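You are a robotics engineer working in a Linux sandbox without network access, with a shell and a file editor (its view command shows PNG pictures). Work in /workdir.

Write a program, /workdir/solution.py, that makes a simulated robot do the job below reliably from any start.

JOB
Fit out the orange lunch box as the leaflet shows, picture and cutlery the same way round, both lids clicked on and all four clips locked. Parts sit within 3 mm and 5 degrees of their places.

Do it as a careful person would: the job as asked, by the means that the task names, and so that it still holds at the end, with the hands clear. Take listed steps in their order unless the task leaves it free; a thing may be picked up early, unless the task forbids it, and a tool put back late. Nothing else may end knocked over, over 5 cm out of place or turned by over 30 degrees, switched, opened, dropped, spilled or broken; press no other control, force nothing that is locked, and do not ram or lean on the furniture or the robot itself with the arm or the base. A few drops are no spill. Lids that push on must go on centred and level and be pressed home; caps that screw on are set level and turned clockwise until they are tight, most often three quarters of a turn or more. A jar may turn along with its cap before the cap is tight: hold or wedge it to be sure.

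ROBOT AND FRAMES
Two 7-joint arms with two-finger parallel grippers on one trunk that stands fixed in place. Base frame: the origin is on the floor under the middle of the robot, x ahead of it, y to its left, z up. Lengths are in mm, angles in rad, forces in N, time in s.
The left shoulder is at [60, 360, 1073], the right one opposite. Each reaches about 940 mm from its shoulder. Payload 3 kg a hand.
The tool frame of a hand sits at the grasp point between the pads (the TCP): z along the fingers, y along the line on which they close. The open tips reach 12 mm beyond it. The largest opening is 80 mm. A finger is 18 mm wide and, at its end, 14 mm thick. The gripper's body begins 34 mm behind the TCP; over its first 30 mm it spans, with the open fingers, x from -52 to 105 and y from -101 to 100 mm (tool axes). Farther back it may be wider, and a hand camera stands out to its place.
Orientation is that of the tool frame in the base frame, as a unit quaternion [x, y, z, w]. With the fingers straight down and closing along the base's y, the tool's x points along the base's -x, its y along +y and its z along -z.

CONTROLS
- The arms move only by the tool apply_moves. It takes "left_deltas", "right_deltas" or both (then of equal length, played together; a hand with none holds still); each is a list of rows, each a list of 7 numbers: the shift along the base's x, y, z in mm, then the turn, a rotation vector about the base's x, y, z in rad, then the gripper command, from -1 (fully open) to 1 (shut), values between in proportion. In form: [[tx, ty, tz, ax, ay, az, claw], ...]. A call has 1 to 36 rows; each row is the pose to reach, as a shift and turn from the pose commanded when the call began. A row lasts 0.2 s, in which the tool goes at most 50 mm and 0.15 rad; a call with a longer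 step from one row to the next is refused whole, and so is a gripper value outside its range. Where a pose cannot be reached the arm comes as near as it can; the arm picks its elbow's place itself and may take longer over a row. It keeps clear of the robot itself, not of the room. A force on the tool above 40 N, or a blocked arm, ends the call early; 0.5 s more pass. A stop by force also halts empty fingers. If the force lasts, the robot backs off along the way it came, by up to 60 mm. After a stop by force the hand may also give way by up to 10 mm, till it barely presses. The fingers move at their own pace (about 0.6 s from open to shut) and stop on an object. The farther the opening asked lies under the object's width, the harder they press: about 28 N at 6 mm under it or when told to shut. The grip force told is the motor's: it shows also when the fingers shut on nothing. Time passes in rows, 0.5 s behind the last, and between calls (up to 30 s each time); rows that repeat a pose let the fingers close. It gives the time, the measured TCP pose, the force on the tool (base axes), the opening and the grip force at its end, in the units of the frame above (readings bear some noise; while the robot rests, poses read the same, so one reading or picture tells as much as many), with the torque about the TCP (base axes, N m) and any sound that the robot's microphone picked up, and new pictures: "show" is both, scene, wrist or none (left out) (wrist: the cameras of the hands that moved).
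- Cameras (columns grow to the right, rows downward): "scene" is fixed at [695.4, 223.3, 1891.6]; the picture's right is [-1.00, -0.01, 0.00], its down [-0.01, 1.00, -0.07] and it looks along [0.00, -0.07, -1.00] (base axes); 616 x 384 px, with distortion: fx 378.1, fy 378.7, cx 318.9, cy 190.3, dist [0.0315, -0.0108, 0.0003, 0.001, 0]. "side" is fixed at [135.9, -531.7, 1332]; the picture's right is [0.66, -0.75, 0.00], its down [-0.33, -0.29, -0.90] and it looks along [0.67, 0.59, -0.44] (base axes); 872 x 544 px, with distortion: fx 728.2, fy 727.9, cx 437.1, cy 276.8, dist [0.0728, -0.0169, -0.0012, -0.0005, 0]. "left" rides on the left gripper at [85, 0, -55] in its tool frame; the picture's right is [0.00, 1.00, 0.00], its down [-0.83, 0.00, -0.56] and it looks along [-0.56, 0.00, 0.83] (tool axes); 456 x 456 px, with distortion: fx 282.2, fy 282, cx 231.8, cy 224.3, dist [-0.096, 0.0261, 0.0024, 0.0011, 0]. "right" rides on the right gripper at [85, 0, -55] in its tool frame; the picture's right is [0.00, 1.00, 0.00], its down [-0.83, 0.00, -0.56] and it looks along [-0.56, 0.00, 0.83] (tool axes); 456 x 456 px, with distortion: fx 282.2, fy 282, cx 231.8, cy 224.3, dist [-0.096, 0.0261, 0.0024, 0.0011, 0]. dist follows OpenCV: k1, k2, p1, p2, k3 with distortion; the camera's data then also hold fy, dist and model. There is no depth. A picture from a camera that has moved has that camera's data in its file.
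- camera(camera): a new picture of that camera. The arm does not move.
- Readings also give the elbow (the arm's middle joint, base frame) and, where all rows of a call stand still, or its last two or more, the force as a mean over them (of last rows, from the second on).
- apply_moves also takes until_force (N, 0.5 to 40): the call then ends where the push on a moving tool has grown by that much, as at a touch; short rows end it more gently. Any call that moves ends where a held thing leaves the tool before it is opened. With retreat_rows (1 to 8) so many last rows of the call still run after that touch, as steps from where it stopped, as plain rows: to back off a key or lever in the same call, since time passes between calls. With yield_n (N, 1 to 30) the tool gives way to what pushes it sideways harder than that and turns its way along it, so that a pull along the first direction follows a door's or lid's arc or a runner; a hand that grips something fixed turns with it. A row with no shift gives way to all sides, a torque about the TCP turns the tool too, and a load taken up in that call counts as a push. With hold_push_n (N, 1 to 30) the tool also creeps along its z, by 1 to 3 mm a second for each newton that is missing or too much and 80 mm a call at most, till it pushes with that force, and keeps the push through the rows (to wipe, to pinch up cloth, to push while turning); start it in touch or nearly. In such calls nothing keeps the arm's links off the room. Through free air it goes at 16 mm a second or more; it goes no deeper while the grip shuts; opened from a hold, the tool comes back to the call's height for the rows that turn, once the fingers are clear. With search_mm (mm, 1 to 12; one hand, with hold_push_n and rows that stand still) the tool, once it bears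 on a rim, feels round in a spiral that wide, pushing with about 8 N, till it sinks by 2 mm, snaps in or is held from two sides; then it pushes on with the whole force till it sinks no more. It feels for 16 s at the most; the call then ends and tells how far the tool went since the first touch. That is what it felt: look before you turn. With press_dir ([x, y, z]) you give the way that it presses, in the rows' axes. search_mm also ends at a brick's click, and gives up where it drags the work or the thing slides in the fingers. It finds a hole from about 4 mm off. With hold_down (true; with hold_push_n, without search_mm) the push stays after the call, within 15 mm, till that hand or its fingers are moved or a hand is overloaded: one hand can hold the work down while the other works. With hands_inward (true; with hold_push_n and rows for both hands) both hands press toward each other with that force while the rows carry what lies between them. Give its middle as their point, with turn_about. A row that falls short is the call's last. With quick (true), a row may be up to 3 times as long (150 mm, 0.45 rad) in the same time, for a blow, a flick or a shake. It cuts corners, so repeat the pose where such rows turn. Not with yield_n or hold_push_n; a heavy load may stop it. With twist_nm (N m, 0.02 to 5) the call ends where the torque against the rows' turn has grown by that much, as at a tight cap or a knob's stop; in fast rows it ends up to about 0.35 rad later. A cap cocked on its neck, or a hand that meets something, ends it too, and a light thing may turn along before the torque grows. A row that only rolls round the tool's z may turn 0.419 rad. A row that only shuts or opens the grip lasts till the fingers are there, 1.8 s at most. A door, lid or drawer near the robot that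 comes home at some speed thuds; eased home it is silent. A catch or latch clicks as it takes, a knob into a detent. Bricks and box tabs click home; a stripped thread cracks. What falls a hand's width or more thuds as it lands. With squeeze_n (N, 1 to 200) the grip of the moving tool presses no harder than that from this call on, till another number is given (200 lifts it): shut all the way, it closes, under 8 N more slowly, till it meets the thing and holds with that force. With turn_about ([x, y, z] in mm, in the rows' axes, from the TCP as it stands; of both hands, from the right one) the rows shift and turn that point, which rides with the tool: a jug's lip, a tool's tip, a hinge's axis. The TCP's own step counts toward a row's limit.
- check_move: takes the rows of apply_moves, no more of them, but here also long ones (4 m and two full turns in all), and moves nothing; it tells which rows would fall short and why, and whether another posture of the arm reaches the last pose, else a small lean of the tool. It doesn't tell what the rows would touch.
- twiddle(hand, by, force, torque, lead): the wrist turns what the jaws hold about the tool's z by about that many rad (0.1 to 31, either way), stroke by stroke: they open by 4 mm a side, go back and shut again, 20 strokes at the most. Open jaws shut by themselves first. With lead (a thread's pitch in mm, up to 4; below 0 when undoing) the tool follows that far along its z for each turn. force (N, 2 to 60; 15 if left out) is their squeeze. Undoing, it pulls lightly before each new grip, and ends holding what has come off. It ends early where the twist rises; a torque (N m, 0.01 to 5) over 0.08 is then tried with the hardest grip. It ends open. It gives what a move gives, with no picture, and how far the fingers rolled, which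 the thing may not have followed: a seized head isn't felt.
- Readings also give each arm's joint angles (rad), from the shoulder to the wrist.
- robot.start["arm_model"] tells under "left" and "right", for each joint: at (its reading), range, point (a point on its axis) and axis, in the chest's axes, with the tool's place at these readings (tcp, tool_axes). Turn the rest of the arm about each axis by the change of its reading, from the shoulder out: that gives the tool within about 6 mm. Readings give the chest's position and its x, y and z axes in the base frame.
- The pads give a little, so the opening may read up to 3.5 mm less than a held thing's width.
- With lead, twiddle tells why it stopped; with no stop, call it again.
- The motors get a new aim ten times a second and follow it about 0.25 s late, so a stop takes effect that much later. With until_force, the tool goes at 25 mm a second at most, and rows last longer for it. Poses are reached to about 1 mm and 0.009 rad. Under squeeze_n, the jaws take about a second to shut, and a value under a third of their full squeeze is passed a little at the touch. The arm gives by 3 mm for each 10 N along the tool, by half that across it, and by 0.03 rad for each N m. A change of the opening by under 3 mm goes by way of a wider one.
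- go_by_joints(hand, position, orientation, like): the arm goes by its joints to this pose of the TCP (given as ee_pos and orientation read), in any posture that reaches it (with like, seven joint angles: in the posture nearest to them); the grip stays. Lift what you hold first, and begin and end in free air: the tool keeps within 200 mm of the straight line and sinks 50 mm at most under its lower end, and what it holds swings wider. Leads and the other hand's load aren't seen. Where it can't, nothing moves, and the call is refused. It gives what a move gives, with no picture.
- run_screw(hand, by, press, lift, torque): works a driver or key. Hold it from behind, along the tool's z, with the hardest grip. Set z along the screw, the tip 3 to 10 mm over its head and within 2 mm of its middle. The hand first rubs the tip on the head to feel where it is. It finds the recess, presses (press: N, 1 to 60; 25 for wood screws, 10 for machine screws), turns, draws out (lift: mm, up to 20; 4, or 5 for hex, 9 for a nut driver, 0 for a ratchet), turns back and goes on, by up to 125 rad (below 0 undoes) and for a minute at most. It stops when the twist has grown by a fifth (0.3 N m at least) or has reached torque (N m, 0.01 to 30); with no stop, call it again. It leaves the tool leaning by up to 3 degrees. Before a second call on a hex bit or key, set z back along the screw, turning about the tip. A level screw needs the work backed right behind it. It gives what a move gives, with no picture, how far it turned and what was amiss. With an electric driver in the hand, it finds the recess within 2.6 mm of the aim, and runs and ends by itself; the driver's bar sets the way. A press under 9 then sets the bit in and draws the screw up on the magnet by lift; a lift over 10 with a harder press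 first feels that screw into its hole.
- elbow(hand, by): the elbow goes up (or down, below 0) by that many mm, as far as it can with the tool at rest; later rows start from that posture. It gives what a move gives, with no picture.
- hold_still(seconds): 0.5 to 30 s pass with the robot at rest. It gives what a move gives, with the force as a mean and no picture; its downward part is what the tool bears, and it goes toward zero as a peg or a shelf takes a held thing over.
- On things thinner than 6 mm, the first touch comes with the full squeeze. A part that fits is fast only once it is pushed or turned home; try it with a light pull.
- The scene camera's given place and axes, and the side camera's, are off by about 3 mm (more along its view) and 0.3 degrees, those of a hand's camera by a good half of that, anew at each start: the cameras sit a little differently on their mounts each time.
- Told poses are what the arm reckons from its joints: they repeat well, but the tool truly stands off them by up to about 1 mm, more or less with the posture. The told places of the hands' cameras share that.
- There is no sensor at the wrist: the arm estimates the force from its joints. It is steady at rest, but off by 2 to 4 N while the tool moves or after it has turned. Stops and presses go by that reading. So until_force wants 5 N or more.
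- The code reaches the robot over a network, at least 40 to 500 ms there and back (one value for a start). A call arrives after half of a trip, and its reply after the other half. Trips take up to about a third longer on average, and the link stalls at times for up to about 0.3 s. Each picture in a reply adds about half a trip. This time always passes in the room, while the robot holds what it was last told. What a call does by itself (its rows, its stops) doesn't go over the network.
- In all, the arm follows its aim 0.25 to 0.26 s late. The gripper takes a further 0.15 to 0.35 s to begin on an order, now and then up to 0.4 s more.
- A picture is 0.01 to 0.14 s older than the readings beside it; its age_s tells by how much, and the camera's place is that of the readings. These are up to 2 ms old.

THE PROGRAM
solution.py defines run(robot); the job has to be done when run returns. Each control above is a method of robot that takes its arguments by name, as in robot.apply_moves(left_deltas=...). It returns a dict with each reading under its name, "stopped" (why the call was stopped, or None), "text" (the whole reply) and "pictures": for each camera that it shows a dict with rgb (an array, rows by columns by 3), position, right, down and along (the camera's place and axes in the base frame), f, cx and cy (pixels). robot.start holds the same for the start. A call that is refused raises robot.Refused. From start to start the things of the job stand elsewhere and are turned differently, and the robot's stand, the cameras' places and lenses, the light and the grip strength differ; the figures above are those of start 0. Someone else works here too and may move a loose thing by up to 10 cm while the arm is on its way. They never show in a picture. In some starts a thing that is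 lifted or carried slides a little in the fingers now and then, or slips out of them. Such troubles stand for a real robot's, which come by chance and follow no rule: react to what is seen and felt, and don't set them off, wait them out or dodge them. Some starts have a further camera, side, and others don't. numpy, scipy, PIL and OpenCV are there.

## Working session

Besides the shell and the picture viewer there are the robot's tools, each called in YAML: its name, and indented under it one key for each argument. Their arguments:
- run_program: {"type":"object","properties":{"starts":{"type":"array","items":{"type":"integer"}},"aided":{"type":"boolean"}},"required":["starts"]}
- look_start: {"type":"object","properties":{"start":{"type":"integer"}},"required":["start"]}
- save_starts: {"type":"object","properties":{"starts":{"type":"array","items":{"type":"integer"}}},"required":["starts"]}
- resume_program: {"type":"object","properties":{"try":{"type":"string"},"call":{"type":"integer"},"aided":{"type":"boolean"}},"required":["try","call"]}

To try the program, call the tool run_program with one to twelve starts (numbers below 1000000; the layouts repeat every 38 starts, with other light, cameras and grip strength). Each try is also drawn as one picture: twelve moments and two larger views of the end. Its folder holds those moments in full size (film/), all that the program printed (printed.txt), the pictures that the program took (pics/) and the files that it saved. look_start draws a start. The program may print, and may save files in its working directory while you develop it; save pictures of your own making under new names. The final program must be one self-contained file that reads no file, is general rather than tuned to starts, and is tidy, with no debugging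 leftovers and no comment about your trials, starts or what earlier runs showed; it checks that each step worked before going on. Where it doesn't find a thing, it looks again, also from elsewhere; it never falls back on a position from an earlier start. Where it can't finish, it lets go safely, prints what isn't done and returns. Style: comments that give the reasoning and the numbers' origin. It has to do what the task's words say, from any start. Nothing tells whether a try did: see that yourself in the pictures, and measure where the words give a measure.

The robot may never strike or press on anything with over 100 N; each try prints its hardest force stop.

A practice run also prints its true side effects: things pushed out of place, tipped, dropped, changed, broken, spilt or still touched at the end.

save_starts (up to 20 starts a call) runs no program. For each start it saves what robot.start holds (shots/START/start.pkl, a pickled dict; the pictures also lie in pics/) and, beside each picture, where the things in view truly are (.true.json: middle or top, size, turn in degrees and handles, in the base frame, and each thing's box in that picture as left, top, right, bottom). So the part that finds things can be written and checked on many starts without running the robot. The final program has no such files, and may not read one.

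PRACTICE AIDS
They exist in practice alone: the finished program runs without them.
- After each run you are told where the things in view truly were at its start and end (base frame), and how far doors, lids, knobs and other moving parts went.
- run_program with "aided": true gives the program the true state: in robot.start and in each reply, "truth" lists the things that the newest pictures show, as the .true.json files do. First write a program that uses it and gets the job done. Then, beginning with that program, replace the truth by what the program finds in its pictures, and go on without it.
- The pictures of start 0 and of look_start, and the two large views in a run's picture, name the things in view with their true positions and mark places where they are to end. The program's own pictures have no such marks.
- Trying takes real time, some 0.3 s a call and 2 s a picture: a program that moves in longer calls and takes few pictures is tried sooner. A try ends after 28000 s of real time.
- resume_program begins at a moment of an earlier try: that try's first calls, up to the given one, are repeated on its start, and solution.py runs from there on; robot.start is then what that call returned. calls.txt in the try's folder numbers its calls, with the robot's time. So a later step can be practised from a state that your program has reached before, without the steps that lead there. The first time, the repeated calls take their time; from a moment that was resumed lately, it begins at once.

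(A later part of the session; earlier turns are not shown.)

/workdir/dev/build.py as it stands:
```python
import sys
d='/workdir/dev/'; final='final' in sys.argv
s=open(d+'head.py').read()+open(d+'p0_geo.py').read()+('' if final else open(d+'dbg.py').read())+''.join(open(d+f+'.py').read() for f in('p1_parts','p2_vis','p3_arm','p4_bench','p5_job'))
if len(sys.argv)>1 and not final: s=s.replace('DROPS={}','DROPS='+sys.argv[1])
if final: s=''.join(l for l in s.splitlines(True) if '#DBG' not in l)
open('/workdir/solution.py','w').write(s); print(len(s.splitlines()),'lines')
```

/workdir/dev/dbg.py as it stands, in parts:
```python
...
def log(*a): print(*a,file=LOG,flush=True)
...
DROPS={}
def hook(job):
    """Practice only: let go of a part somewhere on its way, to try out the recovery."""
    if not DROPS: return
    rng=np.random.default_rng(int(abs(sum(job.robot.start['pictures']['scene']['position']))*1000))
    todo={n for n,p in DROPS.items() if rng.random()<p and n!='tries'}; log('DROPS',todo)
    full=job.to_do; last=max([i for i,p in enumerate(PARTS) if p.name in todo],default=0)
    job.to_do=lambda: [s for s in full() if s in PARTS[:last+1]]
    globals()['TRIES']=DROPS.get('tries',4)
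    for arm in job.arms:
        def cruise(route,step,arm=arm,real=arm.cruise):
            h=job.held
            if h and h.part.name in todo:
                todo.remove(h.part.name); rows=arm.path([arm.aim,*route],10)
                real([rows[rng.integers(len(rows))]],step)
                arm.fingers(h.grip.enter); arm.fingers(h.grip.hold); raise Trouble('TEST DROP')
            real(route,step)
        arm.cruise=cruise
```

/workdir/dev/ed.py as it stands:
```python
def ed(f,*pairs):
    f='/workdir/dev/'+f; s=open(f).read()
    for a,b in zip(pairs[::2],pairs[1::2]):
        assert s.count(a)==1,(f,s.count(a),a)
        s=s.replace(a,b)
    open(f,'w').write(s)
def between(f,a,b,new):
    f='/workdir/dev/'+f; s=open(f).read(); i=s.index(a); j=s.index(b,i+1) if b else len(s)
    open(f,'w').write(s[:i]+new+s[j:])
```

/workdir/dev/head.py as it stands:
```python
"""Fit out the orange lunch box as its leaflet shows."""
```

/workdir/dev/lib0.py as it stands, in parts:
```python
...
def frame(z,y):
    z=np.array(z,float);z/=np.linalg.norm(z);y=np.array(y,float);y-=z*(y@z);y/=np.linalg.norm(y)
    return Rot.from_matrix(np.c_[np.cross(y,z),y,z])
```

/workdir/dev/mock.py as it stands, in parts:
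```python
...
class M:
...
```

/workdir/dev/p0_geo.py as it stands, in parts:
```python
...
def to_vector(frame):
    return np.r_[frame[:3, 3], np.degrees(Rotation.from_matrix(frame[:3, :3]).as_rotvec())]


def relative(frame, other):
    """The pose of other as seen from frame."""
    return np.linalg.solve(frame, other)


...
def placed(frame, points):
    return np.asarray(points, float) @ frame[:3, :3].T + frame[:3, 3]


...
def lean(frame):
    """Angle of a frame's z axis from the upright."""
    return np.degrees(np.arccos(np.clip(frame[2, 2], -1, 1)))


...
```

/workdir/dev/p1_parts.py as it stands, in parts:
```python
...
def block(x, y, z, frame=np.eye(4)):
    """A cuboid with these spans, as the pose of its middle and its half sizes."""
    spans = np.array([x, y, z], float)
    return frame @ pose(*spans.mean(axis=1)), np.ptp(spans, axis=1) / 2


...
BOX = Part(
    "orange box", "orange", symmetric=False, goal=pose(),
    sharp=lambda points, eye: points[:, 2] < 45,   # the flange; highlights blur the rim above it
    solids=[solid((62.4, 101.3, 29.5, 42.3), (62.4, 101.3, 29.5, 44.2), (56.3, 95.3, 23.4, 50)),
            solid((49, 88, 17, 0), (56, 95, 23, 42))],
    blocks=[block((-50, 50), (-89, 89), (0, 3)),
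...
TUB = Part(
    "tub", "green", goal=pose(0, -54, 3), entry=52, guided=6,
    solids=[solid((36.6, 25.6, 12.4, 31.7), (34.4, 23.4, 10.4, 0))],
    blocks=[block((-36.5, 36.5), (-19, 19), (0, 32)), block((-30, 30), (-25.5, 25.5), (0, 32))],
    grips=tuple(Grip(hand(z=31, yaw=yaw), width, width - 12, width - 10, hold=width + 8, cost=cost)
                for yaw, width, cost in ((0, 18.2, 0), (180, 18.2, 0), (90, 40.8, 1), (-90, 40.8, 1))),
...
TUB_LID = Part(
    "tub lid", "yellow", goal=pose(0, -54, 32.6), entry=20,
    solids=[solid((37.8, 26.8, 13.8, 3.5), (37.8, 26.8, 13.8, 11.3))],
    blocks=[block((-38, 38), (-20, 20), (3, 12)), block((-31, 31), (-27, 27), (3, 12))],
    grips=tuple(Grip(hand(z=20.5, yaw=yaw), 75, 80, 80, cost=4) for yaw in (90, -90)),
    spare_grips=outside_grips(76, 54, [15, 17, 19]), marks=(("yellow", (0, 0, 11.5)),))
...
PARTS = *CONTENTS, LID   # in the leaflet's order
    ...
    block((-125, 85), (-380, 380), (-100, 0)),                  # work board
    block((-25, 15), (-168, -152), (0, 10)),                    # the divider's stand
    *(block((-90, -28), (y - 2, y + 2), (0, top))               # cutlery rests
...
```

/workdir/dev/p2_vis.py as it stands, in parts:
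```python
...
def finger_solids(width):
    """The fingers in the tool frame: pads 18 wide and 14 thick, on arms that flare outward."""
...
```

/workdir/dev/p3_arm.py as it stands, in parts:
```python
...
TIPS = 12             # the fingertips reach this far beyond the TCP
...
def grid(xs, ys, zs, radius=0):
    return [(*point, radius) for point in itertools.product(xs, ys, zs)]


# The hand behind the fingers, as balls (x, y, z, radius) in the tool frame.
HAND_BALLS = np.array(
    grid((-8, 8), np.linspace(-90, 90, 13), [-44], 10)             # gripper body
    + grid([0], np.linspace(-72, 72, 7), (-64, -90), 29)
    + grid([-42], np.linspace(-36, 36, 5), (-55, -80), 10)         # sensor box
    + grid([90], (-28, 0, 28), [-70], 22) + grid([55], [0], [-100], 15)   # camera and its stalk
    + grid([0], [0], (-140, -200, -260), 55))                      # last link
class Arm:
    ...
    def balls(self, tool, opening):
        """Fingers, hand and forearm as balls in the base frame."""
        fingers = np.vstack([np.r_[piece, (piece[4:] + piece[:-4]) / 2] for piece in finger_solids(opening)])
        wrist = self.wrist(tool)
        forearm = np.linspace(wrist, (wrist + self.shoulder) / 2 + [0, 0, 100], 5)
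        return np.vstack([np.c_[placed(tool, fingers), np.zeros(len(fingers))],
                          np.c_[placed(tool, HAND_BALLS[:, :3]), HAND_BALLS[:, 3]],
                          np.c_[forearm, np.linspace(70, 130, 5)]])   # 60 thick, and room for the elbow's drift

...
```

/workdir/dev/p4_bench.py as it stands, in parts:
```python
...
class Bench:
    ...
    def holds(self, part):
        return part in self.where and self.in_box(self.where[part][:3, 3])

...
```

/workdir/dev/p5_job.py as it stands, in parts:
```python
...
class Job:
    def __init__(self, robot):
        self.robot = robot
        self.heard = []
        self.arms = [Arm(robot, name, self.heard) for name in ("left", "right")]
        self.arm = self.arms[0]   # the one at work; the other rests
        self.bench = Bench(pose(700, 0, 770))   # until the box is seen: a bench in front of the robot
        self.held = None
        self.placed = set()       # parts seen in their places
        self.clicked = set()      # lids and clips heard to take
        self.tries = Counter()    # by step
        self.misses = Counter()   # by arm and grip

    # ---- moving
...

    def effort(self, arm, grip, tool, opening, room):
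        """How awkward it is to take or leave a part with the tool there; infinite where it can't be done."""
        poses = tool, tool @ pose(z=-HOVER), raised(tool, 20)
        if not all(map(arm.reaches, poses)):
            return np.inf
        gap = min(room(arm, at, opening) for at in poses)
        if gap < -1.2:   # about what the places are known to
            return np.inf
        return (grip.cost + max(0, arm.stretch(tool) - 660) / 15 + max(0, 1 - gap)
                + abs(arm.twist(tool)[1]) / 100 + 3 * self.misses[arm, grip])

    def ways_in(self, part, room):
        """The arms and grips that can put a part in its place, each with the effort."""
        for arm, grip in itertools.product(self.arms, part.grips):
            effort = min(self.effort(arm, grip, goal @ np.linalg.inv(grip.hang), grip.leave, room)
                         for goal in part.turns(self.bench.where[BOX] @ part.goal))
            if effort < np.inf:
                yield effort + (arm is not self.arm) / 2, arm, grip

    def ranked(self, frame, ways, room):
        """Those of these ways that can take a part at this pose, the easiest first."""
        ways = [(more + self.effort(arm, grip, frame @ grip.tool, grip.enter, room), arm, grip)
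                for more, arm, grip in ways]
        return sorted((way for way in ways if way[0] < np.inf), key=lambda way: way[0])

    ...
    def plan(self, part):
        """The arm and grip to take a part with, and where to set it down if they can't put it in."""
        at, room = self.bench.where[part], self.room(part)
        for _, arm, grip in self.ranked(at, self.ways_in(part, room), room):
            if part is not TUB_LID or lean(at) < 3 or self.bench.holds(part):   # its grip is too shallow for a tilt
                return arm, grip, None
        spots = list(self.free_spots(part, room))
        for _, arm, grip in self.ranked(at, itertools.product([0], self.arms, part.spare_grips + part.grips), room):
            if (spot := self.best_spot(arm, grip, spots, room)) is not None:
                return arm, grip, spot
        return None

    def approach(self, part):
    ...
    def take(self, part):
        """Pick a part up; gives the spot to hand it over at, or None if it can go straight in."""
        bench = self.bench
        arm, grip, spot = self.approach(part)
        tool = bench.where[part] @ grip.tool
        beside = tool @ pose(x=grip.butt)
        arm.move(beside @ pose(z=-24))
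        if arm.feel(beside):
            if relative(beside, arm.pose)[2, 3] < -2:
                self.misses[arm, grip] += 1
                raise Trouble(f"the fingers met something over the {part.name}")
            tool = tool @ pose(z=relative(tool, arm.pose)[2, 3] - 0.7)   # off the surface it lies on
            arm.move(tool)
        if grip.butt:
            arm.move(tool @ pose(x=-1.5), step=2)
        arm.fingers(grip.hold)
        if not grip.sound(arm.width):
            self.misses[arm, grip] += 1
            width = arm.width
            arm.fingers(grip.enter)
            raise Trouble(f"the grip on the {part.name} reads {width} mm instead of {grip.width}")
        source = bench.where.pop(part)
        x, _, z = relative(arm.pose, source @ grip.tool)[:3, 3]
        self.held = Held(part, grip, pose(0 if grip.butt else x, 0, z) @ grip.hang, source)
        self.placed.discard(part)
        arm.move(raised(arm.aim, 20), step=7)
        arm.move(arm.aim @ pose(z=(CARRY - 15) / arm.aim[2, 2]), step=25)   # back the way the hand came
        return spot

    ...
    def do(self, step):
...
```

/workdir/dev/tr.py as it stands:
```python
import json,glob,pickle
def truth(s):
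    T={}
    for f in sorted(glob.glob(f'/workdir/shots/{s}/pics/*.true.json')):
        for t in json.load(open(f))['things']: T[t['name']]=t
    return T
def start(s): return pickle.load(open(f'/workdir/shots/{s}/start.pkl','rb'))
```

```bash
cd /workdir/dev && cat mock.py | head -100
```

```text
"""Kinematic stand-in with flat-shaded pictures, for finding slips in the logic."""
import runpy,sys,os,time,numpy as np,cv2
from tr import *
os.makedirs('/tmp/mock',exist_ok=True); os.chdir('/tmp/mock')
globals().update({k:v for k,v in runpy.run_path('/workdir/solution.py').items() if not k.startswith('__')})
NAMES={BOX:('orange lunch box',25),LID:('balloon lunch box lid',5),DIVIDER:('lunch box divider',22),TUB:('pickle tub',16),TUB_LID:('pickle tub lid',6),FORK:('small fork',2),SPOON:('small spoon',3)}
COL={BOX:(200,110,20),LID:(170,200,210),DIVIDER:(210,200,195),TUB:(40,130,40),TUB_LID:(210,180,20),FORK:(40,100,190),SPOON:(210,200,195)}
A0=np.array([[0,1,0],[-.8265,0,-.5629],[-.5629,0,.8265]])
def truepose(n):
    TT=truth(n); b=np.array(TT['lunch box work board']['centre'])+[20,0,-10]; B=pose(*b); W={BOX:B}
    for p in PARTS:
        if p.holder: W[p]=B@pose(*p.holder); continue
        t=TT[NAMES[p][0]]; c=np.array(t['centre'])-b; tl=t['tilt']
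        v=[tl,0,0] if abs(c[1]+380)<abs(c[0]-85) else [0,tl,0]
        W[p]=from_vector(np.r_[t['centre'],v])@pose(yaw=t['yaw']+90)@pose(z=-NAMES[p][1])
    return W
class M:
    class Refused(Exception): pass
    def __init__(s,n,hook=None):
        s.s=dict(start(n)); s.W=truepose(n); s.B=s.W[BOX].copy(); s.held={}; s.calls=0; s.pics=0; s.hook=hook; s.snap=set(); s.clips=set()
        s.T={h:pose(*s.s[h+'_ee_pos'])@DOWN for h in('left','right')}; s.w={h:80. for h in s.T}
        s.fixed={c:p for c,p in s.s['pictures'].items() if c not in s.T}
        s.start=dict(s.s,pictures={c:s.pic(c) for c in s.s['pictures']})
    def pic(s,c):
        if c in s.T:
            T=s.T[c]; A=A0@T[:3,:3].T; p=dict(position=placed(T,CAMERA_AT+[1,-1,1.5]),right=A[0],down=A[1],along=A[2],f=282,cx=228,cy=228,rgb=np.zeros((456,456,3),np.uint8))
        else: p=dict(s.fixed[c],dist=[0]*5)
        v=View(p); H,W=p['rgb'].shape[:2]; im=np.full((H*3,W*3,3),(90,75,60),np.uint8)
        def fill(pts,F,col):
            P=placed(F,pts); z=(P-v.eye)@v.axes[2]-15
            if z.min()<0: P=np.array([a+(b-a)*za/(za-zb) for a,za in zip(P,z) for b,zb in zip(P,z) if za>0>zb]+list(P[z>0]))
            if len(P)>2: cv2.fillConvexPoly(im,cv2.convexHull(np.int32(np.round((v.project(P)-20+.5)*3-.5))),col)
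        fill(corners(block((-125,85),(-380,380),(-1,0))),s.B,(100,105,108))
        for part in sorted(s.W,key=lambda q:-1e9 if q is BOX else placed(s.W[q],np.vstack(q.solids))[:,2].max()):
            F=s.W[part]
            if part is LID:
                for k,b in zip([None,'far clip','near clip','left clip','right clip'],part.blocks):
                    if k not in s.clips: fill(corners(b),F,(200,30,25))
            if part is DIVIDER: fill(solid((50.3,1.4,.1,43.7),(45,1.4,.1,0)),F,(140,135,130) if lean(F)<45 else COL[part])
            for so in (SEEN_IN_HAND[part] if part in (FORK,SPOON) and F[2,3]>800 else part).solids: fill(so,F,COL[part])
            if part is TUB_LID: fill(so,F,(150,128,14)); fill(so[so[:,2]>10],F,COL[part])
            if part is BOX:
                for b in CRADLES: fill(corners(b),F,(150,75,10))
            for col,pt in part.marks: fill(ring(12,12,12,0)+pt,F,dict(red=(200,30,25),green=(40,130,40),yellow=(210,180,20))[col])
        if c in s.T:
            w=s.w[c]/2
            for sg in(1,-1):
                fill(corners(block((-9,9),sorted((sg*(w+9.3),sg*(w+14))),(-20,10))),T,(170,170,170)); fill(corners(block((-9,9),sorted((sg*w,sg*(w+9.3))),(-4.1,10))),T,(30,30,30))
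        im=cv2.GaussianBlur(cv2.resize(im,(W,H),interpolation=cv2.INTER_AREA),(0,0),.6)
        return dict(p,rgb=im)
    def camera(s,camera): s.pics+=1; return dict(pictures={camera:s.pic(camera)},text='',stopped=None)
    def floor(s,part,F):
        b=Bench(s.B); b.where[BOX]=s.W[BOX]; return b.level(part,F[:3,3])
    def elbow(s,hand,by): return dict(s.s)
    def apply_moves(s,until_force=None,**k):
        s.calls+=1; s.s=dict(s.s,stopped=None,text='')
        for h in s.T:
            r=k.get(h+'_deltas')
            if r is None: continue
            r=np.array([[0]*7]+r); assert len(r)<=37,len(r); assert abs(r[:,6]).max()<=1
            d=np.diff(r,axis=0); assert np.linalg.norm(d[:,:3],axis=1).max()<=50 and np.linalg.norm(d[:,3:6],axis=1).max()<=.15
            T0=s.T[h]
            for row in r[1:]:
                T=from_vector(np.r_[0,0,0,np.degrees(row[3:6])])@T0; T[:3,3]=T0[:3,3]+row[:3]; s.T[h]=T; s.s['t']+=.2
                if h in s.held:
                    part,g,rel=s.held[h]; s.W[part]=T@rel
                    if part is TUB_LID and part in s.snap: s.W[TUB]=s.W[part]@pose(z=-29)
                    if until_force and placed(s.W[part],np.vstack([corners(b) for b in part.blocks]+[np.zeros((1,3))]))[:,2].min()<s.floor(part,s.W[part]): s.s['stopped']='touch'; break
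                elif until_force and s.w[h]<1:
                    if T[2,3]<781: s.s['stopped']='touch'
                    for part,top in((LID,10),(TUB_LID,12)):
                        x,y,z=relative(s.W[part],T)[:3,3]
                        if np.hypot(x,y)<10 and z<top+12: s.s['stopped']='touch'; s.s['text']='heard: snap'; s.snap.add(part)
                    x,y,z=relative(s.W[LID],T)[:3,3]
                    for n,c in {n:placed(H,(22,0,0)).round() for n,H in CLIPS.items()}.items():
                        if abs(x-c[0])<13 and abs(y-c[1])<(40 if c[0] else 8) and z<6 and n not in s.clips: s.clips.add(n); s.s['text']='heard: click'
                    if s.s['stopped']: break
            want=40-40*r[-1,6]
            if h in s.held:
                part,g,rel=s.held[h]
                if (want>g.width)!=(g.hold>g.width):
                    del s.held[h]; F=s.W[part]
                    if lean(F)<20 and not any(v[0] is part for v in s.held.values()): s.W[part]=pose(*F[:2,3],s.floor(part,F),yaw_of(F))
            else:
                for part in PARTS:
                    for g in part.grips+part.spare_grips:
                        if abs(g.hold-want)<.1 and abs(s.w[h]-g.enter)<.1 and max(apart(s.W[part]@g.tool,T))<4.5: s.held[h]=part,g,relative(T,s.W[part])
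            s.w[h]=s.held[h][1].width if h in s.held else want
            if s.hook: s.hook(s,h)
            s.s[h+'_ee_pos']=T[:3,3].tolist(); s.s[h+'_orientation']=Rotation.from_matrix(T[:3,:3]).as_quat().tolist(); s.s[h+'_grip_width']=s.w[h]; sh=np.array([60,360 if h=='left' else -360,1073]); s.s[h+'_elbow']=(sh+[0,0,300]).tolist()
        return s.s
    def report(s):
        return ' '.join('%s %.1f'%(p.name,apart(s.W[BOX]@p.goal,s.W[p])[0]) for p in PARTS)+' calls %d pics %d'%(s.calls,s.pics)
if __name__=='__main__':
    for n in map(int,sys.argv[1:]):
        t=time.time(); m=M(n); run(m); print(n,m.report(),'%.0f s'%(time.time()-t))
```

```bash
cd /workdir/dev && cat > plans.py <<'E'
from mock import *
def main(n):
    m=M(n); j=Job(m); b=j.bench; b.frame=m.B; b.where=dict(m.W); out=[]
    for part in PARTS:
        for k in range(3):
            p=j.plan(part)
            if p is None: out.append(part.name+':NONE'); break
            arm,g,spot=p; j.arm=arm
            if part in (TUB,TUB_LID) : out.append('%s%d'%(arm.name[0],(part.grips+part.spare_grips).index(g))+('' if spot is None else '>%d,%d,%d'%tuple(to_vector(relative(b.frame,spot))[[0,1,5]].round())))
            else: out.append(arm.name[0].upper()+str(part.grips.index(g)))
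            if spot is None: break
            b.where[part]=spot
        b.where[part]=b.where[BOX]@part.goal
    print(n,*out,flush=True)
for n in map(int,sys.argv[1:]): main(n)
E
python3 build.py; time (python3 plans.py $(seq 0 18) > /tmp/pa & python3 plans.py $(seq 19 37) > /tmp/pb; wait); cat /tmp/pa /tmp/pb > plans_before.txt
python3 - <<'E'
from ed import *
ed('p1_parts.py','block((-25, 15), (-168, -152), (0, 10))','block((-25, 15), (-168, -152), (0, 12))')
ed('p3_arm.py','''# The hand behind the fingers, as balls (x, y, z, radius) in the tool frame.
''','''# A shut finger and the hand behind it, as balls (x, y, z, radius) in the tool frame.
FINGER_BALLS = np.array(
    grid((-9, 0, 9), (0, 7, 14), [TIPS]) + grid((-5, 0, 5), (4, 10), [8], 4) + grid((-2, 2), [8], [0], 7)
    + grid((-9, 0, 9), (0, 17), [-4.5]) + grid((-9.5, 0, 9.5), (10, 21.5), [-14]) + grid((-10, 0, 10), (12, 26), [-24]))
''','''        fingers = np.vstack([np.r_[piece, (piece[4:] + piece[:-4]) / 2] for piece in finger_solids(opening)])
''','''        finger = FINGER_BALLS + [0, opening / 2, 0, 0]
        local = np.vstack([finger, finger * [1, -1, 1, 1], HAND_BALLS])
''','''        return np.vstack([np.c_[placed(tool, fingers), np.zeros(len(fingers))],
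                          np.c_[placed(tool, HAND_BALLS[:, :3]), HAND_BALLS[:, 3]],
''','''        return np.vstack([np.c_[placed(tool, local[:, :3]), local[:, 3]],
''')
ed('p5_job.py','''        self.misses = Counter()   # by arm and grip
''','''        self.missed = []          # tool poses at which a grip failed
''','''    def effort(self, arm, grip, tool, opening, room):''','''    def misses(self, tool):
        """How often a grip has failed with the fingers about there."""
        return sum(np.linalg.norm((tool - other)[:3, 3]) < 8 and abs(tool[:3, 1] @ other[:3, 1]) > 0.95
                   for other in self.missed)

    def effort(self, arm, grip, tool, opening, room):''','3 * self.misses[arm, grip])','3 * self.misses(tool))',
'''        for _, arm, grip in self.ranked(at, self.ways_in(part, room), room):
            if part is not TUB_LID or lean(at) < 3 or self.bench.holds(part):   # its grip is too shallow for a tilt
                return arm, grip, None
''','''        direct = None
        for _, arm, grip in self.ranked(at, self.ways_in(part, room), room)[:1]:
            direct = arm, grip, None
            tilted = part is TUB_LID and lean(at) > 3 and not self.bench.holds(part)   # too much for its shallow grip
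            if not (part.spare_grips and (tilted or self.misses(at @ grip.tool))):
                return direct
''','''                return arm, grip, spot
        return None
''','''                return arm, grip, spot
        return direct
''','''                self.misses[arm, grip] += 1
                raise''','''                self.missed.append(tool)
                raise''','''            self.misses[arm, grip] += 1
            width''','''            self.missed.append(tool)
            width''')
E
python3 build.py; time (python3 plans.py $(seq 0 18) > /tmp/pa & python3 plans.py $(seq 19 37) > /tmp/pb; wait); cat /tmp/pa /tmp/pb > plans_after.txt; diff plans_before.txt plans_after.txt; grep -c NONE plans_after.txt
```

```text
1375 lines
1386 lines
11c11
< 10 L0 r0 r482>-88,-150,180 l0 L1 L1 L0
---
> 10 L0 r0 r485>-88,-150,180 l0 L1 L1 L0
20c20
< 19 L0 l0 r449>-88,-180,180 l0 L1 L1 L0
---
> 19 L0 l0 r56>-75,-150,30 l1 L1 L1 L0
0
real	0m39.148s
user	1m11.538s
sys	0m0.699s

real	0m24.725s
user	0m44.173s
sys	0m0.462s
```

```bash
cd /workdir/dev && python3 - <<'E'
from ed import *
ed('dbg.py',"job.to_do=lambda: [s for s in full() if s in PARTS[:last+1]]","""N=DROPS.get('tries',4); over=set(); do=job.do
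    job.to_do=lambda: [s for s in full() if s in PARTS[:last+1] and s not in over and s.name not in DROPS.get('skip',())]
    def limited(step):
        if job.tries[step]>N: over.add(step); print('GAVE UP',step.name); log('GAVE UP')
        else: do(step)
    job.do=limited""","    globals()['TRIES']=DROPS.get('tries',4)\n","    globals()['TRIES']=N+1\n","if rng.random()<p and n!='tries'","if n not in('tries','skip') and rng.random()<p")
E
python3 build.py "{'fork':1,'spoon':1,'box lid':1,'tries':3}"
```

```text
1391 lines
```

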